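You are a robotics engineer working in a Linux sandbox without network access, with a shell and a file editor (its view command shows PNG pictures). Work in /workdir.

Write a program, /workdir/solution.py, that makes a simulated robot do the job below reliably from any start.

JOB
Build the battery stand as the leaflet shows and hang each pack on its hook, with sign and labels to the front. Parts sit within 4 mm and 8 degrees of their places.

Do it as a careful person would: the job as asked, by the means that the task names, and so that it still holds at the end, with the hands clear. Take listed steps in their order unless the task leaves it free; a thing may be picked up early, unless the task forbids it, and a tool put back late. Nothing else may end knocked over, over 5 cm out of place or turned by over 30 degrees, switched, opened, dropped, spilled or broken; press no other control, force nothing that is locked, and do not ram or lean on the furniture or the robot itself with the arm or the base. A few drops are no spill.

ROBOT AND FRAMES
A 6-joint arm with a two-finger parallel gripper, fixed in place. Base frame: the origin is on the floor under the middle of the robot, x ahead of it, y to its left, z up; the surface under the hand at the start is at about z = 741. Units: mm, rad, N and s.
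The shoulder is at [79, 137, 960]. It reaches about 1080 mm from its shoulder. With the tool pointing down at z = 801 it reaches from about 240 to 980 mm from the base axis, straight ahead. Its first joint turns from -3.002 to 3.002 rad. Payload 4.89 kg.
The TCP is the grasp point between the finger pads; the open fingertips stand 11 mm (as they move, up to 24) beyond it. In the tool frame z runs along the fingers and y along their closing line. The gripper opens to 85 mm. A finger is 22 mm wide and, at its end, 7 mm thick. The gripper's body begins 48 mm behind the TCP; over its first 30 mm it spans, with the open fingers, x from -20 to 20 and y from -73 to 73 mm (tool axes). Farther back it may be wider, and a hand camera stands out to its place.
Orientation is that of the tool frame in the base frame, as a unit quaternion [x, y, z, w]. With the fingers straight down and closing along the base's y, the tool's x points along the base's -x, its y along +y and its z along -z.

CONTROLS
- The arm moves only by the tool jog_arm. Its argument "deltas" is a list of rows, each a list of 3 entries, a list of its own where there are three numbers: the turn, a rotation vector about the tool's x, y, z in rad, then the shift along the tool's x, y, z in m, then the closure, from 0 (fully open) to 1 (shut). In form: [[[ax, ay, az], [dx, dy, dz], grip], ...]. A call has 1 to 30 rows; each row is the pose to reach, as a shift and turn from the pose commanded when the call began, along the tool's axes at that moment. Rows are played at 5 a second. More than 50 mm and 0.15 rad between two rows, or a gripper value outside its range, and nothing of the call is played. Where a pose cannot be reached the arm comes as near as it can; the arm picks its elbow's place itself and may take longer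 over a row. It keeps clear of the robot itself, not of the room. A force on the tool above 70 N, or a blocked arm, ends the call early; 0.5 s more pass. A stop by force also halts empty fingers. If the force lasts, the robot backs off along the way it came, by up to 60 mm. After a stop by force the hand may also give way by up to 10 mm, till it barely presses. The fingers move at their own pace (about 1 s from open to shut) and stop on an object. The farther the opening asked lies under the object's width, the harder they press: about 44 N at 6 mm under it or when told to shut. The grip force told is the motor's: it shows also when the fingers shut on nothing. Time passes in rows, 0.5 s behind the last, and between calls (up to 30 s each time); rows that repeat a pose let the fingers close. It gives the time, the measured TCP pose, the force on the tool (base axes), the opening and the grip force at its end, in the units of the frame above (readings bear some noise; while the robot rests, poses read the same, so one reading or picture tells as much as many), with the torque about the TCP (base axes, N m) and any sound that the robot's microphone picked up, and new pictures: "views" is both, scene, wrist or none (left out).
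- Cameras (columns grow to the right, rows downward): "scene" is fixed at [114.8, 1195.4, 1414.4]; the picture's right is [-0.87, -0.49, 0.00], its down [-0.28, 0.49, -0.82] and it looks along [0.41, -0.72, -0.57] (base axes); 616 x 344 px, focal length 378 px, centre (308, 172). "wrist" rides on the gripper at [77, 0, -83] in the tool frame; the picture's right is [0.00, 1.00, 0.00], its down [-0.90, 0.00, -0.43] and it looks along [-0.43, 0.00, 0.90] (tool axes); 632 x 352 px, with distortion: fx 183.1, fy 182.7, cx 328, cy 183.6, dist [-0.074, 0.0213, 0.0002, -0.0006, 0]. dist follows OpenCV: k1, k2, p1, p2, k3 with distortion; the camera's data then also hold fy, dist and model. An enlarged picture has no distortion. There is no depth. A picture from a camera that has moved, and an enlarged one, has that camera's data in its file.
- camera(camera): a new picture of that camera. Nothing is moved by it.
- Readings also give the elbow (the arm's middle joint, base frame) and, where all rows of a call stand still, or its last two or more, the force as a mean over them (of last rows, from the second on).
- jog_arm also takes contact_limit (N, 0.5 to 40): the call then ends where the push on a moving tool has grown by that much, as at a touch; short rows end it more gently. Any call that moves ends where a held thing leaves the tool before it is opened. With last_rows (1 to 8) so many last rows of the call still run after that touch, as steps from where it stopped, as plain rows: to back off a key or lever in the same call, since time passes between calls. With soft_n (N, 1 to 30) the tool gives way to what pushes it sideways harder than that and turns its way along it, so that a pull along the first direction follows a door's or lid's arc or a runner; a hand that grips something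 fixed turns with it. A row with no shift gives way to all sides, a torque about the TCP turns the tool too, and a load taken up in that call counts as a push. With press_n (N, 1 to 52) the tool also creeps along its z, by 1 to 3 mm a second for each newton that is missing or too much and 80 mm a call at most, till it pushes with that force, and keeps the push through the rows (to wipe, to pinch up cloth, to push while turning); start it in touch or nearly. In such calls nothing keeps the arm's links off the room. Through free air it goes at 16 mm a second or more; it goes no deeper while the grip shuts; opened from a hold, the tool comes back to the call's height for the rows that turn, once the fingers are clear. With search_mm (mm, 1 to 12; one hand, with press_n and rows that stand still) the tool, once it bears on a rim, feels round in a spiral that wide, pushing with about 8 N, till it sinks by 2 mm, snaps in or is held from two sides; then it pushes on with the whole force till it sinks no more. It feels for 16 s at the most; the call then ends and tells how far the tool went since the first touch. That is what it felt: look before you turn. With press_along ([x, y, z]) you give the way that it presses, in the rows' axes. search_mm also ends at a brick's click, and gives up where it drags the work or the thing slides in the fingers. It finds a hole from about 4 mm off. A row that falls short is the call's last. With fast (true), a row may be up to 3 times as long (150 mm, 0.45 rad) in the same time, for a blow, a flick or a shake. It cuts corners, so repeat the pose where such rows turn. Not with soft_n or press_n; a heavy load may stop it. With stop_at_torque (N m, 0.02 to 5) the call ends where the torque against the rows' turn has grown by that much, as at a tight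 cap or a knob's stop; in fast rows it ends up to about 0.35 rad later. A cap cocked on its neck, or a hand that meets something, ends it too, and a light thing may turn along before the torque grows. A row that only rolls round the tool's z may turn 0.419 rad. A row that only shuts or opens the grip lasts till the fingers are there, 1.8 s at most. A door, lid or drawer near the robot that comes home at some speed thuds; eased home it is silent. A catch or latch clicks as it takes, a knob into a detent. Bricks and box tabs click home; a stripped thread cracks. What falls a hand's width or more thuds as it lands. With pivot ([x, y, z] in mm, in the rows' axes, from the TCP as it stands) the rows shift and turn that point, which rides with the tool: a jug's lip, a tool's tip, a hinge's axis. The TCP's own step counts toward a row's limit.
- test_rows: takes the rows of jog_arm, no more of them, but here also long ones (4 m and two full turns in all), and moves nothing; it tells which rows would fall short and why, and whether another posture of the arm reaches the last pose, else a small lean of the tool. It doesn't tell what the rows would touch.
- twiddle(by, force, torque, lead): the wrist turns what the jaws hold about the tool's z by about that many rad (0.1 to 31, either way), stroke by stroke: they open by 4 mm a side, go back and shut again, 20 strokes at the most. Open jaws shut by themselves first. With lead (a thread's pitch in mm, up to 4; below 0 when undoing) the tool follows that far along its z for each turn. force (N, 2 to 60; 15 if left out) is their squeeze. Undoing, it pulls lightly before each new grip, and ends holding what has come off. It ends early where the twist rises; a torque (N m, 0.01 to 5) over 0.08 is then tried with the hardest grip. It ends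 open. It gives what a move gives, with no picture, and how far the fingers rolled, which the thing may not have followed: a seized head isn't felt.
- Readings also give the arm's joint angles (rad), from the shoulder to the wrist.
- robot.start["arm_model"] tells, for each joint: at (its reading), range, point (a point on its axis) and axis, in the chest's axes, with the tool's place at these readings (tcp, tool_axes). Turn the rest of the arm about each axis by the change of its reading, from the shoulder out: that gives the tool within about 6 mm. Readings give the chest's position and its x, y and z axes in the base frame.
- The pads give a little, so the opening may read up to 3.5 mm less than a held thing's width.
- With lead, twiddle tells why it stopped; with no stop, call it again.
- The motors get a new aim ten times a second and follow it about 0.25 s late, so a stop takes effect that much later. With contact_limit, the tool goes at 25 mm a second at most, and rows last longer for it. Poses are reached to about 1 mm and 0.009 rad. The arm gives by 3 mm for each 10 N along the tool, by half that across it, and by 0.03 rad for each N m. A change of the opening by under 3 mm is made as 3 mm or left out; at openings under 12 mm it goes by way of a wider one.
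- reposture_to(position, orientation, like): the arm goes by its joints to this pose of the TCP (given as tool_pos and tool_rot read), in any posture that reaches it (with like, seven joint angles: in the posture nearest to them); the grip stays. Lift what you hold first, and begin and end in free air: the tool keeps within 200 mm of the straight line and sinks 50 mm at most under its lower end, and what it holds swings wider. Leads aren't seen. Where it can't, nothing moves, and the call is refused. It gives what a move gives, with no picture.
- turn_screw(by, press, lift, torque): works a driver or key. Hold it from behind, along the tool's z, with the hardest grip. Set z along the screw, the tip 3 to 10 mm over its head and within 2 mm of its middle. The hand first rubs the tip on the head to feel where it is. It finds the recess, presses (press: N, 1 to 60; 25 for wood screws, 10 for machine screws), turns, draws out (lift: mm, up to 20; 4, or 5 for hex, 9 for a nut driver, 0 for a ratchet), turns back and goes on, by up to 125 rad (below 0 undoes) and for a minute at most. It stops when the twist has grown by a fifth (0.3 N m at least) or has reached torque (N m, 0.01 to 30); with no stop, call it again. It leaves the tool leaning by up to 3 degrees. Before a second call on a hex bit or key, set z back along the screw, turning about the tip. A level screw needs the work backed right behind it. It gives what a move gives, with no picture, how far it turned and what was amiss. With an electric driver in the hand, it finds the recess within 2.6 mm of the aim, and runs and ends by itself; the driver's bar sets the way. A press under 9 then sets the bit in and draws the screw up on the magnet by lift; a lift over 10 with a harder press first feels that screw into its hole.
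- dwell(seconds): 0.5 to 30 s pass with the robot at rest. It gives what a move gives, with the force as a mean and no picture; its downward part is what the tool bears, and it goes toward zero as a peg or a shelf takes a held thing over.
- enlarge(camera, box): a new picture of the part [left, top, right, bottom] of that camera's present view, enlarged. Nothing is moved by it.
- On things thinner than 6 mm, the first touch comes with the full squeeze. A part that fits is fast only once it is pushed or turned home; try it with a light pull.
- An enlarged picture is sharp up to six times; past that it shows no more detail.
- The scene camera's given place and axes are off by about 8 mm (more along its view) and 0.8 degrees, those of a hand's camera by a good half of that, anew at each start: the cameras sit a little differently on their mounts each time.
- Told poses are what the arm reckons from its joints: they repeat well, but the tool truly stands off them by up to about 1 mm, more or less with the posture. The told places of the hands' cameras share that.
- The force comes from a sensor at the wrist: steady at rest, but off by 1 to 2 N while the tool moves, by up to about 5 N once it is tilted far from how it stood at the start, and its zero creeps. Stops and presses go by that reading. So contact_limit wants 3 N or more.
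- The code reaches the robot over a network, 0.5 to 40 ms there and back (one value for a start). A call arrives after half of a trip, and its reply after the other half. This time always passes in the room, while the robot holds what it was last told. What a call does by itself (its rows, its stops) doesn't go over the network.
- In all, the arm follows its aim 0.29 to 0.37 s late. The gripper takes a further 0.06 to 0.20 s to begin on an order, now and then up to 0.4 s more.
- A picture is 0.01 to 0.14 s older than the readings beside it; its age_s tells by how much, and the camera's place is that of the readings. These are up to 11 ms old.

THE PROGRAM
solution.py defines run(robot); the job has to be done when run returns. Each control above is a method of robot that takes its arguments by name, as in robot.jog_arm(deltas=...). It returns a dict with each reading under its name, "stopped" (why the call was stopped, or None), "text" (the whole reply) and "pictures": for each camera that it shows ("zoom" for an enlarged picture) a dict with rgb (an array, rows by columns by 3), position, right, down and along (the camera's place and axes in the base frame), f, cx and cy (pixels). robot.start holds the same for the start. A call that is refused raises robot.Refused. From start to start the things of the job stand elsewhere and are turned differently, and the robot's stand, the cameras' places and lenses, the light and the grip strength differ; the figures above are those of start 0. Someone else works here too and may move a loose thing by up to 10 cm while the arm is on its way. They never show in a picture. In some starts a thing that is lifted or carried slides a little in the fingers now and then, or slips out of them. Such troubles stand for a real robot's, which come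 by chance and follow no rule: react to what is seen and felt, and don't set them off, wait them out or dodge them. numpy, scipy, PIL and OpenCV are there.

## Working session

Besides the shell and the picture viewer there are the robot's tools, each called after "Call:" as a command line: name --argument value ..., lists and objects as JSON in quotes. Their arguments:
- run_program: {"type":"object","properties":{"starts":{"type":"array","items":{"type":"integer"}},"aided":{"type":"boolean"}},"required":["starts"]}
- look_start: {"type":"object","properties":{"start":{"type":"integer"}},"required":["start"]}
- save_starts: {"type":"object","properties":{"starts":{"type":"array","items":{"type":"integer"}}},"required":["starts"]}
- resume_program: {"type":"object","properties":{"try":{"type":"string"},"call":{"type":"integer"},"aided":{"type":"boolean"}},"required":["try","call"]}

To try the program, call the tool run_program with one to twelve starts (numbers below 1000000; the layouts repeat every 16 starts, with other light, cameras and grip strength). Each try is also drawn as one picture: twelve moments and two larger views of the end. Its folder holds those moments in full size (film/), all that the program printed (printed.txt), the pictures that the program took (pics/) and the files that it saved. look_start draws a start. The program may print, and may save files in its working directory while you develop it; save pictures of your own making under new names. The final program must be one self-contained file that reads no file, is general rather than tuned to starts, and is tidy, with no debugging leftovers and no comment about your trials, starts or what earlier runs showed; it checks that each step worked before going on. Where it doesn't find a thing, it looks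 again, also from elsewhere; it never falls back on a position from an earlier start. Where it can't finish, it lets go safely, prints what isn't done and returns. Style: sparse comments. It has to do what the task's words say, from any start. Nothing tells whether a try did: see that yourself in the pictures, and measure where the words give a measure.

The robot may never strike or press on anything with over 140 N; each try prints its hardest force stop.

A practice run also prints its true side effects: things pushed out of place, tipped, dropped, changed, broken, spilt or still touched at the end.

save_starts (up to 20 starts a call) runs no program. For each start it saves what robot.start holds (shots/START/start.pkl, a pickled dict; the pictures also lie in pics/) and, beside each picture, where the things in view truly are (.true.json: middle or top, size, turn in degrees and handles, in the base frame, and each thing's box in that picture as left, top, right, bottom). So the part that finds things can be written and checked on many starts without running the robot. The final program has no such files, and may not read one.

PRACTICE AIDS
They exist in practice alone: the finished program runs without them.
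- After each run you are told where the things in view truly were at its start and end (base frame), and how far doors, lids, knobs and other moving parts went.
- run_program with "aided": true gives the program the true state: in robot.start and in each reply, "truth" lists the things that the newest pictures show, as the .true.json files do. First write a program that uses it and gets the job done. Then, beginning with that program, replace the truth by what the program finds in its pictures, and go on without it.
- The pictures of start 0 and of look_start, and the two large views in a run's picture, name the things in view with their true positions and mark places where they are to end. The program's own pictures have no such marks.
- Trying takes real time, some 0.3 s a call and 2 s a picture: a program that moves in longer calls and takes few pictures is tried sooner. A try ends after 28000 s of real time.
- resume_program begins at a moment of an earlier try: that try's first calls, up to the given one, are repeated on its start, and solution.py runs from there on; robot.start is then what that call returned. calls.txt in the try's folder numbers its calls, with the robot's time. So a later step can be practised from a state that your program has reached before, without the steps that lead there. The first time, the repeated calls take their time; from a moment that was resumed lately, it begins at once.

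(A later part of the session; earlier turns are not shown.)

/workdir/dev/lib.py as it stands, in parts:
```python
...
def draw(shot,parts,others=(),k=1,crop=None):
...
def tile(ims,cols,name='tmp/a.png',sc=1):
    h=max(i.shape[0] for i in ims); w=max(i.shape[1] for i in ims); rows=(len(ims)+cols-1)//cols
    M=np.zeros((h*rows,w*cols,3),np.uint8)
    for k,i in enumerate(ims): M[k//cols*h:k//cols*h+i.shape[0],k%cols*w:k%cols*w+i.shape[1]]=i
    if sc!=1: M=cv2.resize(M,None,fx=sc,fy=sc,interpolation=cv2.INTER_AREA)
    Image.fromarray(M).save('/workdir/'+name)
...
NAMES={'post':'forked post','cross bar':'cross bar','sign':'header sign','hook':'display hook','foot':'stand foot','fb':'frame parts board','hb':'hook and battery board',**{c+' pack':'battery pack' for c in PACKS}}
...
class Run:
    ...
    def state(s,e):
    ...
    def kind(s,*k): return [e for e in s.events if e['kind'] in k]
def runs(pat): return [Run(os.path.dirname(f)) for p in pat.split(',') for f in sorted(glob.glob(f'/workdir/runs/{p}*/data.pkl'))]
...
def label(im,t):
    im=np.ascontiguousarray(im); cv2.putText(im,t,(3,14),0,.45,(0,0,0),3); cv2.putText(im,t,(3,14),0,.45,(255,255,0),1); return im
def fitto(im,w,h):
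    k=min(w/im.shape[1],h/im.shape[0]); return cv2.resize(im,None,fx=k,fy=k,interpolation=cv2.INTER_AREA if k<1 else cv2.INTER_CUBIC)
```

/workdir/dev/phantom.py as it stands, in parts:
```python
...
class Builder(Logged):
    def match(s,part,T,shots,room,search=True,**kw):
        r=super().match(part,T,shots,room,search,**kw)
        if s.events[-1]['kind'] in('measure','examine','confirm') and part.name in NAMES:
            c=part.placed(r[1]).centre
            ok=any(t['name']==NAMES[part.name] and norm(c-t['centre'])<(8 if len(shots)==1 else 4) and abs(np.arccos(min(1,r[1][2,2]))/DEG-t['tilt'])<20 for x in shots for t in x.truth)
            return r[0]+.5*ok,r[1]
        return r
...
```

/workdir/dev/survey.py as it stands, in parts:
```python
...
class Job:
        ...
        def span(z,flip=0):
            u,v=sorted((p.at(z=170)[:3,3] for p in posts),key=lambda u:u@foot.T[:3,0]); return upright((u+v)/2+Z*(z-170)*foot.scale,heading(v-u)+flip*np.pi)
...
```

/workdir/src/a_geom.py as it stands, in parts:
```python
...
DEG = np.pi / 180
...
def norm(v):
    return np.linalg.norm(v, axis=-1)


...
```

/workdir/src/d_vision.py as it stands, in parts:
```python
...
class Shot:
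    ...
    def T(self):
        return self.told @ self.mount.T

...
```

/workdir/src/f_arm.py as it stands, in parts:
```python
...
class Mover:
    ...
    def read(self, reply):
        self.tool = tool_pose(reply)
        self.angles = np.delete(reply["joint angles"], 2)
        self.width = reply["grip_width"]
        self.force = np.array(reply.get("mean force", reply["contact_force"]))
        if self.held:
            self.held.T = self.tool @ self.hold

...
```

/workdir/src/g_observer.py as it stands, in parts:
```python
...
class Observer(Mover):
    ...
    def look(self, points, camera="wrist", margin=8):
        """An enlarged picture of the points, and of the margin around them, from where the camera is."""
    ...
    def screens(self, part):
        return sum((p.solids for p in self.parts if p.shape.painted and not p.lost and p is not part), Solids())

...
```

Call:
run_program --starts '[0,2,3,4,6,7,9,11,12,13,14,15]' --aided true

```text
start 0: the program ran to its end; ended at 734 s after 406 calls; force stops 0; side effects: none; picture: runs/014_start0/film.png
truly, at the start (base frame, mm): stand foot middle [438.0, 508.0, 764.0], turned 0.0 degrees; forked post middle [547.0, 773.0, 831.0], turned -91.0 degrees; forked post middle [545.0, 679.0, 831.0], turned -91.0 degrees; cross bar middle [431.0, 728.0, 761.0], turned -91.0 degrees; header sign middle [489.0, 727.0, 780.0], turned -91.0 degrees; display hook middle [485.0, 250.0, 774.0], turned -86.0 degrees; battery pack middle [581.0, 183.0, 792.0], turned -86.0 degrees; display hook middle [491.0, 177.0, 774.0], turned -86.0 degrees; battery pack middle [587.0, 110.0, 792.0], turned -86.0 degrees; display hook middle [496.0, 103.0, 774.0], turned -86.0 degrees; battery pack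 middle [576.0, 257.0, 792.0], turned -86.0 degrees; hook and battery board middle [529.0, 180.0, 760.0], turned -86.0 degrees
truly, at the end (base frame, mm): stand foot middle [438.0, 508.0, 764.0], turned 0.0 degrees; forked post middle [344.0, 537.0, 834.0], turned 180.0 degrees; forked post middle [533.0, 536.0, 834.0], turned 180.0 degrees; cross bar middle [438.0, 537.0, 894.0], turned 180.0 degrees; header sign middle [489.0, 727.0, 780.0], turned -91.0 degrees; display hook middle [383.0, 513.0, 896.0], turned 0.0 degrees; battery pack middle [581.0, 184.0, 792.0], turned -86.0 degrees; display hook middle [438.0, 512.0, 896.0], turned 0.0 degrees; battery pack middle [586.0, 110.0, 792.0], turned -86.0 degrees; display hook middle [360.0, 510.0, 760.0], turned 117.0 degrees; battery pack middle [575.0, 257.0, 792.0], turned -86.0 degrees

start 2: the program ran to its end; ended at 1022 s after 598 calls; force stops 0; side effects: none; picture: runs/014_start2/film.png
truly, at the start (base frame, mm): stand foot middle [546.0, 248.0, 756.0], turned 132.0 degrees; forked post middle [690.0, 582.0, 826.0], turned -98.0 degrees; forked post middle [677.0, 484.0, 826.0], turned -98.0 degrees; cross bar middle [588.0, 397.0, 745.0], turned 175.0 degrees; header sign middle [625.0, 541.0, 773.0], turned -98.0 degrees; display hook middle [534.0, 35.0, 767.0], turned -88.0 degrees; battery pack middle [630.0, -39.0, 785.0], turned -88.0 degrees; display hook middle [536.0, -42.0, 767.0], turned -88.0 degrees; battery pack middle [632.0, -116.0, 785.0], turned -88.0 degrees; display hook middle [538.0, -118.0, 767.0], turned -88.0 degrees; battery pack middle [628.0, 38.0, 785.0], turned -88.0 degrees; hook and battery board middle [576.0, -41.0, 752.0],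 turned -88.0 degrees
truly, at the end (base frame, mm): stand foot middle [546.0, 248.0, 756.0], turned 132.0 degrees; forked post middle [591.0, 156.0, 830.0], turned 132.0 degrees; forked post middle [459.0, 302.0, 830.0], turned -48.0 degrees; cross bar middle [526.0, 230.0, 892.0], turned 132.0 degrees; header sign middle [527.0, 231.0, 933.0], turned 132.0 degrees; display hook middle [584.0, 204.0, 892.0], turned 132.0 degrees; battery pack middle [589.0, 207.0, 848.0], turned 132.0 degrees; display hook middle [545.0, 248.0, 892.0], turned 132.0 degrees; battery pack middle [549.0, 250.0, 848.0], turned 133.0 degrees; display hook middle [507.0, 289.0, 892.0], turned 132.0 degrees; battery pack middle [511.0, 291.0, 848.0], turned 132.0 degrees

start 3: the program ran to its end; ended at 1003 s after 564 calls; force stops 0; side effects: none; picture: runs/014_start3/film.png
truly, at the start (base frame, mm): stand foot middle [565.0, 221.0, 754.0], turned 129.0 degrees; forked post middle [432.0, 561.0, 822.0], turned -47.0 degrees; forked post middle [498.0, 490.0, 822.0], turned -47.0 degrees; cross bar middle [379.0, 446.0, 751.0], turned -47.0 degrees; header sign middle [423.0, 486.0, 771.0], turned -47.0 degrees; display hook middle [731.0, 104.0, 765.0], turned -47.0 degrees; battery pack middle [850.0, 112.0, 782.0], turned -47.0 degrees; display hook middle [782.0, 49.0, 765.0], turned -47.0 degrees; battery pack middle [901.0, 57.0, 782.0], turned -47.0 degrees; display hook middle [833.0, -6.0, 765.0], turned -47.0 degrees; battery pack middle [799.0, 167.0, 782.0], turned -47.0 degrees; frame parts board middle [423.0, 486.0, 748.0], turned -47.0 degrees; stand leaflet middle [559.0, 668.0, 863.0], turned -49.0 degrees
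truly, at the end (base frame, mm): stand foot middle [565.0, 221.0, 754.0], turned 129.0 degrees; forked post middle [604.0, 129.0, 826.0], turned -51.0 degrees; forked post middle [482.0, 278.0, 826.0], turned -51.0 degrees; cross bar middle [544.0, 204.0, 887.0], turned -51.0 degrees; header sign middle [545.0, 205.0, 928.0], turned 129.0 degrees; display hook middle [599.0, 177.0, 887.0], turned 129.0 degrees; battery pack middle [603.0, 179.0, 844.0], turned 130.0 degrees; display hook middle [564.0, 220.0, 887.0], turned 129.0 degrees; battery pack middle [568.0, 223.0, 844.0], turned 129.0 degrees; display hook middle [529.0, 263.0, 887.0], turned 129.0 degrees; battery pack middle [532.0, 265.0, 844.0], turned 129.0 degrees

start 4: the program ran to its end; ended at 2390 s after 1522 calls; force stops 0; side effects: none; picture: runs/014_start4/film.png
truly, at the start (base frame, mm): stand foot middle [412.0, 454.0, 766.0], turned -58.0 degrees; forked post middle [262.0, 787.0, 836.0], turned -47.0 degrees; forked post middle [330.0, 714.0, 836.0], turned -47.0 degrees; cross bar middle [207.0, 668.0, 762.0], turned -47.0 degrees; header sign middle [252.0, 710.0, 783.0], turned -47.0 degrees; display hook middle [594.0, 304.0, 776.0], turned -44.0 degrees; battery pack middle [716.0, 319.0, 795.0], turned -44.0 degrees; display hook middle [650.0, 250.0, 776.0], turned -44.0 degrees; battery pack middle [772.0, 265.0, 795.0], turned -44.0 degrees; display hook middle [705.0, 196.0, 776.0], turned -44.0 degrees; battery pack middle [660.0, 373.0, 795.0], turned -44.0 degrees
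truly, at the end (base frame, mm): stand foot middle [412.0, 454.0, 766.0], turned -58.0 degrees; forked post middle [490.0, 385.0, 840.0], turned -58.0 degrees; forked post middle [383.0, 554.0, 840.0], turned -58.0 degrees; cross bar middle [436.0, 469.0, 903.0], turned -58.0 degrees; header sign middle [471.0, 334.0, 827.0], turned -38.0 degrees; display hook middle [383.0, 503.0, 903.0], turned -58.0 degrees; battery pack middle [380.0, 499.0, 859.0], turned -57.0 degrees; display hook middle [414.0, 454.0, 903.0], turned -58.0 degrees; battery pack middle [410.0, 451.0, 859.0], turned -59.0 degrees; display hook middle [445.0, 405.0, 903.0], turned -58.0 degrees; battery pack middle [427.0, 394.0, 857.0], turned -111.0 degrees; hook and battery board middle [678.0, 280.0, 762.0], turned -44.0 degrees

start 6: the program ran to its end; ended at 1427 s after 791 calls; force stops 0; side effects: none; picture: runs/014_start6/film.png
truly, at the start (base frame, mm): stand foot middle [663.0, 211.0, 766.0], turned 23.0 degrees; forked post middle [792.0, 540.0, 835.0], turned -86.0 degrees; forked post middle [798.0, 443.0, 835.0], turned -86.0 degrees; cross bar middle [677.0, 484.0, 763.0], turned -86.0 degrees; header sign middle [737.0, 488.0, 783.0], turned -86.0 degrees; display hook middle [669.0, 6.0, 776.0], turned -94.0 degrees; battery pack middle [757.0, -76.0, 794.0], turned -94.0 degrees; display hook middle [664.0, -70.0, 776.0], turned -94.0 degrees; battery pack middle [752.0, -152.0, 794.0], turned -94.0 degrees; display hook middle [658.0, -146.0, 776.0], turned -94.0 degrees; battery pack middle [762.0, 0.0, 794.0], turned -94.0 degrees; frame parts board middle [737.0, 488.0, 759.0], turned -86.0 degrees
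truly, at the end (base frame, mm): stand foot middle [663.0, 211.0, 766.0], turned 23.0 degrees; forked post middle [563.0, 199.0, 839.0], turned -157.0 degrees; forked post middle [742.0, 274.0, 839.0], turned 23.0 degrees; cross bar middle [653.0, 236.0, 900.0], turned -157.0 degrees; header sign middle [653.0, 235.0, 941.0], turned 23.0 degrees; display hook middle [610.0, 191.0, 900.0], turned 23.0 degrees; battery pack middle [612.0, 186.0, 857.0], turned 23.0 degrees; display hook middle [664.0, 213.0, 900.0], turned 23.0 degrees; battery pack middle [666.0, 208.0, 857.0], turned 23.0 degrees; display hook middle [715.0, 235.0, 900.0], turned 23.0 degrees; battery pack middle [718.0, 230.0, 857.0], turned 22.0 degrees; hook and battery board middle [703.0, -73.0, 762.0], turned -94.0 degrees

start 7: the program ran to its end; ended at 1104 s after 628 calls; force stops 0; side effects: none; picture: runs/014_start7/film.png
truly, at the start (base frame, mm): stand foot middle [603.0, 443.0, 754.0], turned 20.0 degrees; forked post middle [669.0, 737.0, 819.0], turned -87.0 degrees; forked post middle [674.0, 645.0, 819.0], turned -87.0 degrees; cross bar middle [559.0, 685.0, 750.0], turned -87.0 degrees; header sign middle [616.0, 688.0, 769.0], turned -87.0 degrees; display hook middle [586.0, 200.0, 764.0], turned -88.0 degrees; battery pack middle [678.0, 132.0, 781.0], turned -88.0 degrees; display hook middle [589.0, 128.0, 764.0], turned -88.0 degrees; battery pack middle [681.0, 59.0, 781.0], turned -88.0 degrees; display hook middle [592.0, 56.0, 764.0], turned -88.0 degrees; battery pack middle [675.0, 204.0, 781.0], turned -88.0 degrees; hook and battery board middle [627.0, 130.0, 750.0], turned -88.0 degrees
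truly, at the end (base frame, mm): stand foot middle [603.0, 443.0, 754.0], turned 20.0 degrees; forked post middle [506.0, 437.0, 823.0], turned -160.0 degrees; forked post middle [681.0, 499.0, 823.0], turned -160.0 degrees; cross bar middle [594.0, 467.0, 881.0], turned -160.0 degrees; header sign middle [594.0, 466.0, 921.0], turned 20.0 degrees; display hook middle [552.0, 426.0, 882.0], turned 20.0 degrees; battery pack middle [553.0, 422.0, 841.0], turned 20.0 degrees; display hook middle [602.0, 444.0, 882.0], turned 20.0 degrees; battery pack middle [604.0, 440.0, 841.0], turned 20.0 degrees; display hook middle [653.0, 462.0, 882.0], turned 20.0 degrees; battery pack middle [654.0, 458.0, 841.0], turned 19.0 degrees

start 9: the program ran to its end; ended at 800 s after 532 calls; force stops 0; side effects: none; picture: runs/014_start9/film.png
truly, at the start (base frame, mm): stand foot middle [470.0, -357.0, 770.0], turned -122.0 degrees; forked post middle [788.0, -197.0, 836.0], turned -134.0 degrees; forked post middle [723.0, -265.0, 836.0], turned -134.0 degrees; cross bar middle [673.0, -152.0, 767.0], turned -134.0 degrees; header sign middle [715.0, -192.0, 786.0], turned -134.0 degrees; display hook middle [340.0, -505.0, 780.0], turned -136.0 degrees; battery pack middle [351.0, -620.0, 797.0], turned -136.0 degrees; display hook middle [288.0, -556.0, 780.0], turned -136.0 degrees; battery pack middle [299.0, -671.0, 797.0], turned -136.0 degrees; display hook middle [236.0, -607.0, 780.0], turned -136.0 degrees; battery pack middle [403.0, -569.0, 797.0], turned -136.0 degrees; hook and battery board middle [315.0, -584.0, 766.0], turned -136.0 degrees
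truly, at the end (base frame, mm): stand foot middle [470.0, -357.0, 770.0], turned -122.0 degrees; forked post middle [444.0, -450.0, 840.0], turned -122.0 degrees; forked post middle [542.0, -292.0, 840.0], turned -122.0 degrees; cross bar middle [492.0, -371.0, 899.0], turned -122.0 degrees; header sign middle [491.0, -370.0, 938.0], turned -122.0 degrees; display hook middle [500.0, -312.0, 899.0], turned -122.0 degrees; battery pack middle [496.0, -310.0, 857.0], turned -122.0 degrees; display hook middle [471.0, -357.0, 899.0], turned -122.0 degrees; battery pack middle [468.0, -355.0, 857.0], turned -123.0 degrees; display hook middle [442.0, -404.0, 899.0], turned -122.0 degrees; battery pack middle [439.0, -401.0, 857.0], turned -123.0 degrees; hook and battery board middle [315.0, -584.0, 766.0], turned -136.0 degrees

start 11: the simulator could not run this start; take another

start 12: the program ran to its end; ended at 1030 s after 585 calls; force stops 0; side effects: none; picture: runs/014_start12/film.png
truly, at the start (base frame, mm): stand foot middle [542.0, 322.0, 761.0], turned 83.0 degrees; forked post middle [654.0, 649.0, 832.0], turned -91.0 degrees; forked post middle [653.0, 549.0, 832.0], turned -91.0 degrees; cross bar middle [532.0, 601.0, 758.0], turned -91.0 degrees; header sign middle [594.0, 600.0, 778.0], turned -91.0 degrees; display hook middle [546.0, 89.0, 772.0], turned -86.0 degrees; battery pack middle [647.0, 17.0, 790.0], turned -86.0 degrees; display hook middle [551.0, 11.0, 772.0], turned -86.0 degrees; battery pack middle [652.0, -61.0, 790.0], turned -86.0 degrees; display hook middle [556.0, -67.0, 772.0], turned -86.0 degrees; battery pack middle [642.0, 95.0, 790.0], turned -86.0 degrees; hook and battery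 board middle [592.0, 14.0, 757.0], turned -86.0 degrees
truly, at the end (base frame, mm): stand foot middle [542.0, 322.0, 761.0], turned 83.0 degrees; forked post middle [502.0, 227.0, 836.0], turned -97.0 degrees; forked post middle [526.0, 425.0, 836.0], turned -97.0 degrees; cross bar middle [515.0, 326.0, 899.0], turned -97.0 degrees; header sign middle [516.0, 325.0, 941.0], turned 83.0 degrees; display hook middle [534.0, 265.0, 899.0], turned 83.0 degrees; battery pack middle [538.0, 265.0, 855.0], turned 84.0 degrees; display hook middle [541.0, 323.0, 899.0], turned 83.0 degrees; battery pack middle [546.0, 322.0, 855.0], turned 83.0 degrees; display hook middle [548.0, 380.0, 899.0], turned 83.0 degrees; battery pack middle [553.0, 379.0, 855.0], turned 83.0 degrees; hook and battery board middle [592.0, 14.0, 757.0], turned -87.0 degrees

start 13: the program ran to its end; ended at 218 s after 125 calls; force stops 0; side effects: none; picture: runs/014_start13/film.png
truly, at the start (base frame, mm): stand foot middle [617.0, 316.0, 754.0], turned 176.0 degrees; forked post middle [702.0, 611.0, 820.0], turned -106.0 degrees; forked post middle [675.0, 520.0, 820.0], turned -106.0 degrees; cross bar middle [592.0, 558.0, 751.0], turned 69.0 degrees; header sign middle [634.0, 581.0, 770.0], turned -106.0 degrees; display hook middle [544.0, 112.0, 764.0], turned -99.0 degrees; battery pack middle [622.0, 26.0, 781.0], turned -99.0 degrees; display hook middle [533.0, 40.0, 764.0], turned -99.0 degrees; battery pack middle [611.0, -47.0, 781.0], turned -99.0 degrees; display hook middle [521.0, -32.0, 764.0], turned -99.0 degrees; battery pack middle [634.0, 98.0, 781.0], turned -99.0 degrees
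truly, at the end (base frame, mm): stand foot middle [617.0, 316.0, 754.0], turned 176.0 degrees; forked post middle [543.0, 207.0, 813.0], turned -148.0 degrees; forked post middle [675.0, 520.0, 820.0], turned -106.0 degrees; cross bar middle [592.0, 558.0, 751.0], turned 69.0 degrees; header sign middle [634.0, 581.0, 770.0], turned -106.0 degrees; display hook middle [544.0, 112.0, 764.0], turned -99.0 degrees; battery pack middle [622.0, 26.0, 781.0], turned -99.0 degrees; display hook middle [533.0, 40.0, 764.0], turned -99.0 degrees; battery pack middle [611.0, -47.0, 781.0], turned -99.0 degrees; display hook middle [521.0, -32.0, 764.0], turned -99.0 degrees; battery pack middle [634.0, 98.0, 781.0], turned -99.0 degrees; hook and battery board middle [571.0, 34.0, 750.0], turned -99.0 degrees

start 14: the program ran to its end; ended at 998 s after 568 calls; force stops 0; side effects: none; picture: runs/014_start14/film.png
truly, at the start (base frame, mm): stand foot middle [553.0, 426.0, 766.0], turned 26.0 degrees; forked post middle [577.0, 785.0, 832.0], turned -87.0 degrees; forked post middle [582.0, 692.0, 832.0], turned -87.0 degrees; cross bar middle [466.0, 732.0, 763.0], turned -87.0 degrees; header sign middle [524.0, 735.0, 782.0], turned -87.0 degrees; display hook middle [514.0, 251.0, 776.0], turned -87.0 degrees; battery pack middle [608.0, 184.0, 793.0], turned -87.0 degrees; display hook middle [518.0, 178.0, 776.0], turned -87.0 degrees; battery pack middle [612.0, 111.0, 793.0], turned -87.0 degrees; display hook middle [522.0, 105.0, 776.0], turned -87.0 degrees; battery pack middle [604.0, 257.0, 793.0], turned -87.0 degrees; frame parts board middle [524.0, 735.0, 759.0], turned -87.0 degrees
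truly, at the end (base frame, mm): stand foot middle [553.0, 426.0, 766.0], turned 26.0 degrees; forked post middle [457.0, 410.0, 836.0], turned -154.0 degrees; forked post middle [626.0, 491.0, 836.0], turned -154.0 degrees; cross bar middle [542.0, 450.0, 895.0], turned -154.0 degrees; header sign middle [543.0, 449.0, 934.0], turned 26.0 degrees; display hook middle [503.0, 404.0, 895.0], turned 26.0 degrees; battery pack middle [506.0, 399.0, 853.0], turned 26.0 degrees; display hook middle [552.0, 427.0, 895.0], turned 26.0 degrees; battery pack middle [554.0, 423.0, 853.0], turned 26.0 degrees; display hook middle [601.0, 451.0, 895.0], turned 26.0 degrees; battery pack middle [603.0, 447.0, 853.0], turned 26.0 degrees; hook and battery board middle [557.0, 181.0, 762.0], turned -87.0 degrees

start 15: the program ran to its end; ended at 943 s after 557 calls; force stops 0; side effects: none; picture: runs/014_start15/film.png
truly, at the start (base frame, mm): stand foot middle [436.0, 507.0, 765.0], turned 167.0 degrees; forked post middle [545.0, 809.0, 834.0], turned -84.0 degrees; forked post middle [555.0, 712.0, 834.0], turned -84.0 degrees; cross bar middle [432.0, 748.0, 761.0], turned -84.0 degrees; header sign middle [492.0, 755.0, 781.0], turned -84.0 degrees; display hook middle [509.0, 276.0, 775.0], turned -92.0 degrees; battery pack middle [600.0, 197.0, 793.0], turned -92.0 degrees; display hook middle [507.0, 200.0, 775.0], turned -92.0 degrees; battery pack middle [598.0, 121.0, 793.0], turned -92.0 degrees; display hook middle [504.0, 124.0, 775.0], turned -92.0 degrees; battery pack middle [603.0, 273.0, 793.0], turned -92.0 degrees; hook and battery board middle [547.0, 199.0, 761.0], turned -92.0 degrees
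truly, at the end (base frame, mm): stand foot middle [436.0, 507.0, 765.0], turned 167.0 degrees; forked post middle [525.0, 457.0, 838.0], turned 167.0 degrees; forked post middle [335.0, 502.0, 838.0], turned 167.0 degrees; cross bar middle [430.0, 480.0, 899.0], turned 167.0 degrees; header sign middle [431.0, 481.0, 940.0], turned 167.0 degrees; display hook middle [492.0, 492.0, 900.0], turned 167.0 degrees; battery pack middle [492.0, 497.0, 856.0], turned 167.0 degrees; display hook middle [435.0, 506.0, 900.0], turned 167.0 degrees; battery pack middle [436.0, 510.0, 856.0], turned 167.0 degrees; display hook middle [380.0, 519.0, 899.0], turned 167.0 degrees; battery pack middle [381.0, 523.0, 856.0], turned 167.0 degrees; hook and battery board middle [547.0, 199.0, 761.0], turned -92.0 degrees
```

```bash
cd /workdir; cat > dev/odd.sh <<'E'
#!/bin/bash
# usage: odd.sh run [lines]
grep -v '^$' /workdir/runs/$1/printed.txt | sed 's/  */ /g; s/ yaw [-0-9.]*//' | cut -c1-150 | grep -E 'FAILED|MISSING|Trying|Looking|FIND|EXAM|Stopped|RESTAGE|ASIDE|JAM|MISSED|OFF|CRASH|STOPPED|SOUND|Error|built' | head -${2:-14}
E
chmod +x dev/odd.sh; for n in 0 13 4; do echo "--- $n"; dev/odd.sh 014_start$n 16; done; for n in 2 3 6 7 9 12 14 15; do echo "--- $n"; dev/odd.sh 014_start$n 10; done; ls runs/014_start11
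```

```text
--- 0
[134] confirm post 0.58 FAILED ERR [0.5 0.1 0.9] tilt 0.1/0
[273] STOPPED stopped in row 11: the held thing left the tool; the commanded pose is now the measured one [-0.3 -0.1 -0.7]
Trying again: the hook slipped out of the fingers.
[281] FIND hook [495.3 103.4 824.6]
[293] EXAMINE hook [495.1 103.2 774.8] True 0.50 ERR [-0.2 -0.5 0.2] tilt 2.1/2
[303] STOPPED stopped in row 13: the held thing left the tool; the commanded pose is now the measured one [-0.2 -0.5 -1. ]
[303] SOUND heard thud
Trying again: the hook slipped out of the fingers.
[310] FIND hook [492.5 511.7 945.5]
[322] EXAMINE hook [360. 509.7 759.8] True 0.54 ERR [ 0.4 -1.3 0.5] tilt 91.4/90
[322] RESTAGE hook
Trying again: something is in the way of the hook.
[338] RESTAGE hook
Trying again: something is in the way of the hook.
[353] RESTAGE hook
Trying again: something is in the way of the hook.
--- 13
Trying again: there is no free way for the arm.
Trying again: there is no free way for the arm.
[50] ASIDE
Trying again: there is no free way for the arm.
Trying again: there is no free way for the arm.
Trying again: there is no free way for the arm.
[83] ASIDE
Trying again: there is no free way for the arm.
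Trying again: there is no free way for the arm.
Trying again: there is no free way for the arm.
Stopped: the post could not be fitted. Not done: post, post, cross bar, hook, hook, hook, orange pack, green pack, blue pack, sign.
[116] ASIDE
--- 4
[54] lower left 17.6 [ 0.2 -0.2 0.5] [0.06, 0.05, 0.02] JAM
[65] lower left 16.3 [-0.9 0. 0.3] [0.04, -0.01, 0.0] JAM
[74] lower left 8.0 [-0.3 0.6 0.4] [-0.09, -0.01, -0.02] JAM
[84] lower left 11.5 [-0.4 1. 0. ] [-0.04, 0.06, -0.01] JAM
[93] lower left 5.3 [ 0. 0.8 -1.1] [-0.25, 0.0, -0.03] JAM
Trying again: the post won't go into its place.
[110] lower left 7.4 [-0.6 0.5 0. ] [0.01, -0.06, -0.06] JAM
[153] lower left 14.7 [-0.6 1.8 0.5] [0.05, 0.04, -0.1] JAM
[164] lower left 13.0 [-0.3 0.6 0.1] [0.06, -0.07, -0.09] JAM
[175] lower left 14.1 [-0.2 0.5 1.2] [0.03, -0.09, 0.0] JAM
[184] lower left 17.2 [-0.8 0.5 0.6] [0.01, -0.07, 0.0] JAM
[194] lower left 12.4 [-0.4 1.8 -0.3] [-0.25, -0.28, 0.0] JAM
Trying again: the post won't go into its place.
[212] lower left 14.0 [-0.4 0.9 0.2] [-0.06, -0.02, -0.01] JAM
[435] hang 0 0 MISSED [-0. -0. 0.] [-0.6 0.1 0.5]
[451] hang 0 1 MISSED [-0. 0. 0.] [ 0.3 -0.5 0.5]
--- 2
[126] measure cross bar 0.17 MISSING ERR [-145.2 -45.4 7.2] tilt 0.0/0 BIG 
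[134] measure cross bar 0.17 MISSING ERR [-145.3 -45. 6.9] tilt 0.0/0 BIG 
[134] FIND cross bar [563.5 547.1 751.9]
[149] EXAMINE cross bar [591.4 397.6 763.6] True 0.36 ERR [ 1.5 0.3 -0.5] tilt 0.2/0
[160] confirm post 0.49 FAILED ERR [ 0.3 1.5 -0.5] tilt 0.3/0
[371] hang 0 0 MISSED [ 0. -0. 0.1] [ 0.5 -1.1 -0.4] [ 0.6 -0.7 0. ]
The stand is built and the packs hang on their hooks.
--- 3
[135] confirm post 0.96 FAILED ERR [0.2 0.6 0.2] tilt 0.1/0
The stand is built and the packs hang on their hooks.
--- 6
[50] STOPPED stopped in row 14: the held thing left the tool; the commanded pose is now the measured one [ 0.3 0.3 -0.7]
[50] SOUND heard thud
Trying again: the post slipped out of the fingers.
[57] FIND post [596.2 252.2 935.9]
[69] EXAMINE post [549.5 278.8 750.4] True 0.82 ERR [-0.1 0.2 0.5] tilt 89.9/90
[87] lower left 37.0 [1.7 0.9 1.8] [-0.22, 0.16, 0.21] JAM
[93] lower left 37.1 [2.2 0.6 1.4] [-0.14, 0.22, 0.24] JAM
[101] lower left 36.9 [1.7 1.1 1.2] [-0.12, 0.22, 0.2] JAM
[107] lower left 37.0 [1.6 0.7 1.5] [-0.12, 0.17, 0.17] JAM
[117] lower left 36.9 [1.9 0.8 0.8] [-0.11, 0.22, 0.21] JAM
--- 7
[138] STOPPED stopped in row 10: the held thing left the tool; the commanded pose is now the measured one [-0.5 0. -0.4]
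[138] SOUND heard thud
Trying again: the cross bar slipped out of the fingers.
[147] FIND cross bar [569.7 611.7 976.2]
[161] EXAMINE cross bar [538.9 675.7 744.8] True 0.69 ERR [-0.3 -0.5 -0.3] tilt 113.7/115
[347] STOPPED stopped in row 21: the held thing left the tool; the commanded pose is now the measured one [ 0. 0.2 -0.5]
[347] SOUND heard thud
Trying again: the orange pack slipped out of the fingers.
[354] FIND orange pack [571.8 370. 961.3]
[368] EXAMINE orange pack [584.2 339.1 772. ] True 0.81 ERR [ 0. -0.7 0.3] tilt 0.4/0
--- 9
The stand is built and the packs hang on their hooks.
--- 12
[139] confirm post 0.61 FAILED ERR [ 0.1 -0.3 0. ] tilt 0.1/0
The stand is built and the packs hang on their hooks.
--- 14
The stand is built and the packs hang on their hooks.
--- 15
The stand is built and the packs hang on their hooks.ls: cannot access 'runs/014_start11': No such file or directory
```

```bash
cd /workdir && cat > dev/span.sh <<'E'
#!/bin/bash
# usage: span.sh run from to
grep -v '^$' /workdir/runs/$1/printed.txt | sed 's/  */ /g; s/\[ /[/g' | awk -v a=$2 -v b=$3 '{if(match($0,/^\[[0-9]+\]/)) n=substr($0,2,RLENGTH-2)+0; if(n>=a&&n<=b) print}' | cut -c1-175
E
chmod +x dev/span.sh; dev/span.sh 014_start4 0 70 | grep -v spot; echo; dev/span.sh 014_start6 69 175 | grep -E "take|took|regauge|lower|confirm|ASIDE" | awk 'NR<9||NR>18'; echo; dev/span.sh 014_start0 322 340; dev/span.sh 014_start13 30 50
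```

```text
[4] fingers [-1.2 2.2 -0.6][-0.5 0.2 -0.2] 0.87
[15] calibrate [-2. 2.3 -0.6][-0.4 0.6 -0.3] 0.9948 [0.9959016393442623] ERR [0.2 0.8 -1.1] yaw 0.1 tilt 0.0/0 [0.75, 0.77, 0.85]
[21] calibrate [-2. 2.6 -0.6][-0.2 0.6 -0.4] 0.9909 [0.9959016393442623] ERR [0.9 -0.9 0.1] yaw 0.2 tilt 0.0/0 [0.75, 0.77, 0.84, 0.82, 0.78, 0.83]
[25] scene [-9.7 5. 3.2][0.7 0.3 0.7]
[29] ghost post 0.15
[29] ===== post 1 t 52.8
[33] measure foot 0.80 [-0. 0.6 0.3][0. 0. 0.] ERR [0.8 -0.3 0.4] yaw 0.2 tilt 0.0/0 
[37] measure post 0.67 [-1.2 1.3 1.5][0. -0. -0.2] ERR [0.6 -0.4 1.2] yaw -0.4 tilt 0.0/0 
[37] take post [0. 0. 153.1][180. 0. -0.] lean 0
[40] confirm post 0.75 [-0. -0.2 0.1][-0.1 0. 0.1] ERR [0.6 -0.5 1.3] yaw -0.2 tilt 0.0/0
[46] took 16.0 33.8 [-0.7 -1.2 -2.3]
[48] confirm foot 0.80 [-0.1 -0.2 0.1][0. 0. -0.] ERR [0.7 -0.4 0.5] yaw 0.1 tilt 0.0/0
[50] regauge post 0.46/0.59/0.42 [-1.5 -0. -1.7][0. -1.9 0. ] ERR [-4.2 -1.3 -0.3] yaw 0.2 tilt 2.0/0 BIG w 16.0 34.1 0.5s
[54] lower left 17.6 [0.2 -0.2 0.5] [0.06, 0.05, 0.02] JAM
[56] regauge post 0.55/0.59/0.35 [0. 0. 0.][-0. -0. -0.] ERR [-3.8 -1. -0.1] yaw 0.1 tilt 0.2/2 BIG w 16.0 33.5 0.5s
[59] regauge post 0.59/0.59/0.39 [0. 0. -0.][-0. -0. -0.] ERR [-3.9 -1.3 -0.7] yaw 0.1 tilt 0.3/2 BIG w 16.0 33.7 0.6s
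[65] lower left 16.3 [-0.9 0. 0.3] [0.04, -0.01, 0.0] JAM
[67] regauge post 0.54/0.60/0.38 [-1.7 -0.2 -4.3][-0. 1.3 -0. ] ERR [-4.2 -0.9 -4.8] yaw 0.1 tilt 1.2/2 BIG w 16.0 33.4 0.5s
[70] regauge post 0.54/0.56/0.43 [0. -0. 0.][-0. -0. -0.] ERR [-3.4 -1.3 -4.4] yaw 0.1 tilt 1.1/2 BIG w 16.0 33.9 0.6s

[69] take post [0. -16.5 132.7][-100.8 -100.8 -41.8] lean 45
[72] confirm post 0.86 [-0.3 0.3 0.1][-0. 0.1 -0.5] ERR [-0.2 0.6 0.6] yaw 0.1 tilt 89.9/90
[78] took 15.7 46.8 [-0.2 -0.8 -2.7]
[81] confirm foot 0.82 [-0.3 -0.1 -0.1][0. 0. -0.] ERR [-0.9 0.1 0.3] yaw -0.2 tilt 0.0/0
[83] regauge post 0.61/0.64/0.42 [-0. -0. 0.][0. 0. 0.] ERR [-0.9 -1.2 0.3] yaw 0.6 tilt 0.1/2 w 15.7 47.0 0.5s
[87] lower left 37.0 [1.7 0.9 1.8] [-0.22, 0.16, 0.21] JAM
[90] regauge post 0.61/0.64/0.40 [-0. -0. 0.][-0. -0. 0.] ERR [-0.4 -1.2 0. ] yaw 0.6 tilt 0.1/2 w 15.7 47.5 0.5s
[93] lower left 37.1 [2.2 0.6 1.4] [-0.14, 0.22, 0.24] JAM
[133] regauge post 0.63/0.63/0.41 [-0. -0. 0.][0. -0. 0.] ERR [-0.3 -1.7 -0.2] yaw 0.7 tilt 0.2/2 w 15.7 46.8 0.5s
[140] lower left 37.1 [2. 0.5 1.1] [-0.07, 0.21, 0.21] JAM
[143] regauge post 0.58/0.58/0.53 [0. 0.1 -0. ][0.1 0. -0. ] ERR [-0.3 -1.8 -0.2] yaw 0.6 tilt 0.2/2 w 15.7 46.9 0.5s
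[146] lower left 36.8 [1.6 0.5 1.1] [-0.09, 0.17, 0.17] JAM
[149] regauge post 0.63/0.63/0.35 [-0. 0. -0.][0. -0. 0.] ERR [-0.7 -1.8 0.3] yaw 0.6 tilt 0.2/2 w 15.7 47.3 0.5s
[149] ASIDE
[152] regauge post 0.71/0.71/0.70 [-0. 5. -0.8][1.9 0. -0. ] ERR [-0.5 0.7 -0.5] yaw -0.3 tilt 1.9/2 w 15.7 46.5 0.5s
[154] lower left -0.6 [1.8 1. 1.1] [-0.17, 0.19, 0.2] 
[165] take post [-0. 0. 149.9][0. 180. 0.] lean 0
[168] confirm post 0.85 [0.1 0. 0. ][-0. -0. 0.1] ERR [-0.5 0.8 -0. ] yaw -0.4 tilt 0.0/0
[174] took 15.7 47.2 [0.1 0.1 -1.6]

[322] EXAMINE hook [360. 509.7 759.8] True 0.54 ERR [0.4 -1.3 0.5] yaw -53.4 tilt 91.4/90
[322] RESTAGE hook
[322] take hook [25.7 0. 1.4][79.6 -0. -161.4] lean 36
[326] confirm hook 0.60 [-0.4 0.7 0. ][0.5 0.9 -1.4] ERR [-0.4 -0.8 0.3] yaw 19.4 tilt 90.6/90
Trying again: something is in the way of the hook.
[330] ===== hook 4 t 593.2
[334] measure cross bar 0.57 [-0.1 0.5 0.1][0.1 0. 0.1] ERR [-0.1 0.2 0.5] yaw -0.3 tilt 0.2/0 
[338] measure hook 0.50 [0.2 0.1 -0.2][0.2 -0.3 -1.1] ERR [-0.7 -0.7 0. ] yaw 40.6 tilt 90.9/90 
[338] RESTAGE hook
[338] take hook [25.7 0. 1.4][79.6 -0. -161.4] lean 37
[33] measure foot 0.75 [0.3 -0.4 -0.4][0. 0. 0.1] ERR [0.1 -1.3 0.2] yaw 0.1 tilt 0.0/0 
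[37] measure post 0.69 [-0.6 0.3 -0. ][-0. 0. -0.] ERR [-0.4 -0.3 0.9] yaw -0.2 tilt 0.0/0 
[37] take post [1.9 0. 145.8][179.6 0. -11.8] lean 8
[40] confirm post 0.71 [-0.1 -0. -0. ][0.1 0. -0.1] ERR [-0.4 -0.4 0.8] yaw -0.2 tilt 0.1/0
[46] took 14.8 25.2 [-0.4 0.3 -1.1]
Trying again: there is no free way for the arm.
[46] ===== post 2 t 81.5
[50] measure foot 0.68 [-0.1 0.3 0. ][0. 0. -0.] ERR [0. -1. 0.3] yaw 0.1 tilt 0.0/0 
Trying again: there is no free way for the arm.
[50] ===== post 3 t 91.5
[50] ASIDE
```

```bash
cd /workdir && dev/span.sh 014_start4 400 1600 | grep -E "hang|=====|STOPPED|Trying|EXAM|check|ASIDE|RESTAGE" | cut -c1-150 | head -50; sed -n '428,436p' runs/014_start4/calls.txt
```

```text
[402] ===== orange pack 1 t 630.2
[435] hang 0 0 MISSED [-0. -0. 0.] [-0.6 0.1 0.5]
[451] hang 0 1 MISSED [-0. 0. 0.] [0.3 -0.5 0.5]
[486] hang 0 -1 MISSED [-0. -0. -0.] [-0.1 -0.2 0.3] [-0.2 0.1 0. ] [-0.3 0. -0.1] [-0.4 0.3 -0.4] [-0.1 0.5 -0.1] [0.3 0.4 0.1] [0.4 0.4 0.2] [-0.1 0
[499] hang 1 0 MISSED [0. 0. 0.] [0.5 -0.1 0.2]
[511] hang -1 0 MISSED [-0. -0. -0.] [0.1 -0.1 0.4]
Trying again: the orange pack won't go into its place.
[513] ===== orange pack 2 t 793.5
[534] hang 0 0 MISSED [0. -0. 0.] [0.1 0.4 0.4]
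[548] hang 0 1 MISSED [-0. -0. -0.] [-0.4 0.2 0.2]
[561] hang 0 -1 MISSED [-0. -0. 0.] [0. 0.5 -0.2]
[574] hang 1 0 MISSED [-0. 0. 0.] [-0.3 0.8 -0.1]
[588] hang -1 0 MISSED [-0. -0. 0.] [0.2 -0.7 0.3]
[603] hang 1 1.5 MISSED [0.2 -0. 0.6] [0.2 0.1 0.3]
[637] hang -1 -1.5 MISSED [-0. -0. 0.] [0.3 -0.5 0.2] [-0.1 -0.1 -0.3] [-0.3 -0.5 0.1] [-0.2 -0.2 -0.4] [-0.3 -0.5 -0.3] [-0.2 -0.4 -0.1] [-0.4 0.1 0.
[649] hang -1 1.5 MISSED [-0. 0. 0.] [0.3 -0. 0.5]
[660] hang 1 -1.5 MISSED [0. 0. 0.] [0.2 -2.2 0.6]
Trying again: the orange pack won't go into its place.
[662] ===== orange pack 3 t 1005.7
[662] ASIDE
Trying again: there is no free way for the arm.
[662] ===== orange pack 4 t 1005.7
[687] hang 0 0 MISSED [0. 0. -0.] [0.3 -0.3 0.1]
[701] hang 0 1 MISSED [-0. 0. 0.] [0. -0. -0.1]
[716] hang 0 -1 MISSED [-0. 0. -0.] [0.8 0.2 0.4]
[732] hang 1 0 MISSED [0. -0. 0.] [0.2 0.6 -0. ]
[744] hang -1 0 MISSED [0. 0. 0.] [0.1 0. -0.5]
[759] hang 1 1.5 MISSED [-0. -0. 0.] [-0.3 -0.3 0.1]
[791] hang -1 -1.5 True [0. -0. -0.] [0.5 -0.3 -0. ] [0.2 0.7 0.1] [0.4 0.4 -0.3] [-0. 0.4 -0.4] [0. 0.5 0.4] [0.1 0.6 0.5] [0.3 0.5 0.6] [0. 0.9 0.5]
[800] check orange pack True [1.5 1.8 0.1]
[804] ===== green pack 1 t 1208.2
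[841] hang 0 0 MISSED [-0. 0.3 -0.5] [0.2 0.2 -0.2]
[855] hang 0 1 MISSED [0. -0. -0.] [0.1 0. 0.5]
[872] hang 0 -1 MISSED [0.1 1. -0.3] [0.5 0.8 -0.1]
[884] hang 1 0 MISSED [0. 0.1 0. ] [0.6 -0.9 0.3]
[896] hang -1 0 MISSED [-0. -0. 0.] [-0.4 -0.8 0.6]
Trying again: the green pack won't go into its place.
[898] ===== green pack 2 t 1342.2
[923] hang 0 0 MISSED [-0. -0. -0.] [-0.3 -0.2 -0.3]
[938] hang 0 1 MISSED [-0. 0. -0.] [0.8 -0.1 -0.7]
[957] hang 0 -1 MISSED [-0.2 0.3 -0.5] [0.5 -0.4 -0.1] [0.7 -0.1 0.1]
[969] hang 1 0 MISSED [-0. -0. 0.] [0. -0.5 -0.1]
[984] hang -1 0 MISSED [0.5 -0.2 -0.1] [-0.6 -0.4 0.2]
[998] hang 1 1.5 MISSED [-0.2 0.1 0.5] [0.3 0.3 -0.2]
[1022] hang -1 -1.5 True [0. 0. 0.] [0.1 -0.7 0.6] [0. -0.5 0.1] [-0.2 -0.4 -0.1] [-0.3 -0.3 0.1] [-0.5 -0.5 0.2] [-0.4 -0.4 0.2] [-0.4 -0.4 0.3] [-0.
[1031] check green pack True [0.1 1.1 0.9]
[1035] ===== blue pack 1 t 1538.3
[1069] hang 0 0 MISSED [-0. -0. 0.] [-0. 0.7 0.1]
[1083] hang 0 1 MISSED [-0. -0. -0.] [-0.1 0.2 0.1]
[1101] hang 0 -1 MISSED [-0. -0. -0.] [0.7 -0.8 0.5] [0.6 -0.7 0.8]
428 671.3 s jog_arm
429 673.4 s jog_arm
430 674.8 s jog_arm
431 676.9 s jog_arm
432 678.4 s jog_arm
433 679.8 s jog_arm
434 681.3 s jog_arm
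435 683.3 s jog_arm
436 683.4 s enlarge
```

```bash
cd /workdir && dev/span.sh 014_start4 402 490 | grep -E "regauge|confirm|take|measure"; cat > tmp/t.py <<'E'
exec(open('dev/lib.py').read())
ims=[]
for r,calls in (('014_start4',(48,419)),('014_start6',(81,)),('013_start1',(49,452))):
    R=Run(r)
    for c in calls:
        e=min(R.kind('regauge'),key=lambda e:abs(e['call']-c)); B=R.state(e); p=B.held
        for k in range(2):
            x=B.look(); ims.append(label(fitto(draw(x,[p],B.screens(p)),632,352),f'{R.name} {e["call"]} {p.name} f{x.f:.0f}'))
tile(ims[:8],2)
E
python3 tmp/t.py
```

```text
[406] measure hook 0.48 [-0.4 -0. 0.1][0.1 0.4 -0.1] ERR [0.9 -1. 1.1] yaw 0.7 tilt 1.3/2 
[410] measure orange pack 0.77 [1.3 1.3 0.6][-0.3 -0.1 -0.3] ERR [0.1 -0.4 0.4] yaw -0.0 tilt 0.3/0 mark 0.90
[410] take orange pack [-14.6 0. 98. ][179.6 0. -11.8] lean 7
[413] confirm orange pack 0.85 [0.1 0.1 0.6][0.3 -0. -0.1] ERR [0.2 -0.6 1. ] yaw -0.1 tilt 0.1/0
[421] confirm hook 0.47 [-0.4 -0.3 0.2][0.6 0.1 0.7] ERR [0.8 -1.5 1.1] yaw 1.4 tilt 1.9/2
[423] confirm hook 0.57 [0.1 0.1 -0. ][-0.1 0.1 -0.2] ERR [0.8 -1.3 1.2] yaw 1.2 tilt 1.8/2
[425] regauge orange pack 0.42/0.65/0.75 [-2.7 -0.1 -7.9][-0. -1. -0.] ERR [-3.5 -0.9 -6.9] yaw 0.2 tilt 1.1/0 BIG w 2.9 28.9 0.3s
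[437] regauge orange pack 0.65/0.65/0.65 [0. 0. -0.][0. -0. 0.] ERR [-3.3 -0.9 -7.3] yaw 0.2 tilt 1.1/0 BIG w 2.9 29.6 0.4s
[453] regauge orange pack 0.68/0.70/0.71 [0. 0. -0.][0. -0. 0.] ERR [-3.1 -0.9 -6.6] yaw 0.2 tilt 1.2/0 BIG w 2.9 29.1 0.4s
[488] regauge orange pack 0.69/0.71/0.70 [0. -0. -0.][-0. -0. -0.] ERR [-3.4 -1.3 -6.6] yaw 0.2 tilt 1.1/0 BIG w 2.9 28.9 0.3s
```

View /workdir/tmp/a.png

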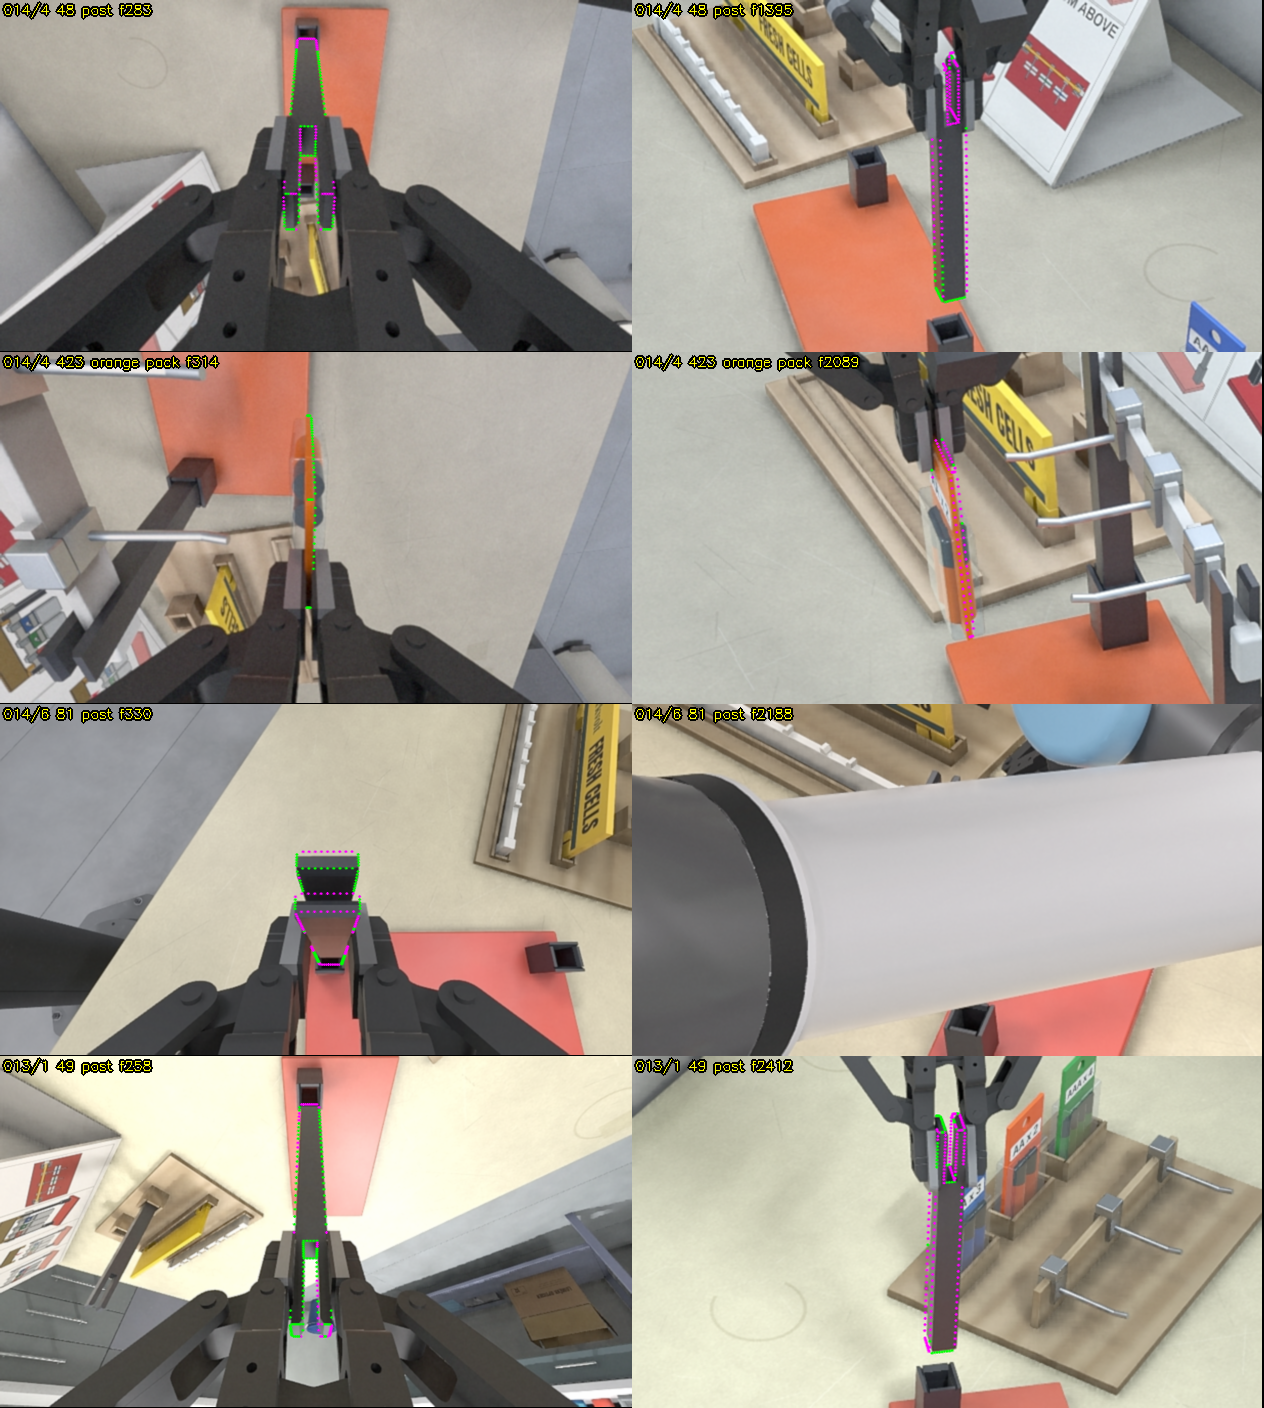

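```bash
cd /workdir && cat > tmp/t.py <<'E'
exec(open('dev/lib.py').read())
np.set_printoptions(precision=1)
for R in runs('013_start1,014'):
    last=None; out=[]
    for k,e in enumerate(R.events):
        if e['kind']!='regauge':
            if e['held'] is None: last=None
            continue
        if last==e['index']: continue
        last=e['index']; B=R.state(e); p=B.held
        ts=[t for r in R.log[e['first']:e['first']+2] for t in r['truth'] if t['name']==NAMES[p.name]]
        if not ts: continue
        t=min(ts,key=lambda t:norm(p.centre-t['centre'])); d=(t['centre']-p.centre)@B.tool[:3,:3]
        if norm(d)>2.3 or abs(t['tilt']-np.arccos(min(1,p.T[2,2]))/DEG)>1.3: out.append(f"{p.name} {d} t{t['tilt']}")
    print(R.name,out)
E
python3 tmp/t.py; grep -h "regauge" runs/014_start{0,6,7}/printed.txt | awk '{print $(NF-1)}' | tr '\n' ' ' | cut -c1-300
```

```text
013/1 ['orange pack [-0.1 -0.8 11.2] t0', 'green pack [-0.2 -0.5 10.7] t0']
014/0 ['hook [-0.1 -0.3  3.4] t0']
014/12 ['hook [-0.   0.3 -0.9] t2']
014/13 []
014/14 []
014/15 []
014/2 []
014/3 []
014/4 []
014/6 ['post [0.7 0.9 1.1] t2', 'post [-1.4  0.4 16.4] t0', 'hook [-0.5 -0.5  3.1] t3', 'hook [-0.1 -0.2  0.6] t2']
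014/7 ['post [ 5.9 -0.1 13.5] t0']
014/9 []
44.0 44.0 42.5 43.9 44.0 47.0 47.5 46.8 46.7 46.7 47.1 46.5 46.8 46.9 47.3 46.5 46.8 46.5 45.9 47.1 46.5 46.6 46.7 41.3 41.7 41.7 45.5 22.3 21.6 21.6 21.9 22.1 21.9 16.8 17.2 16.8 19.9 
```

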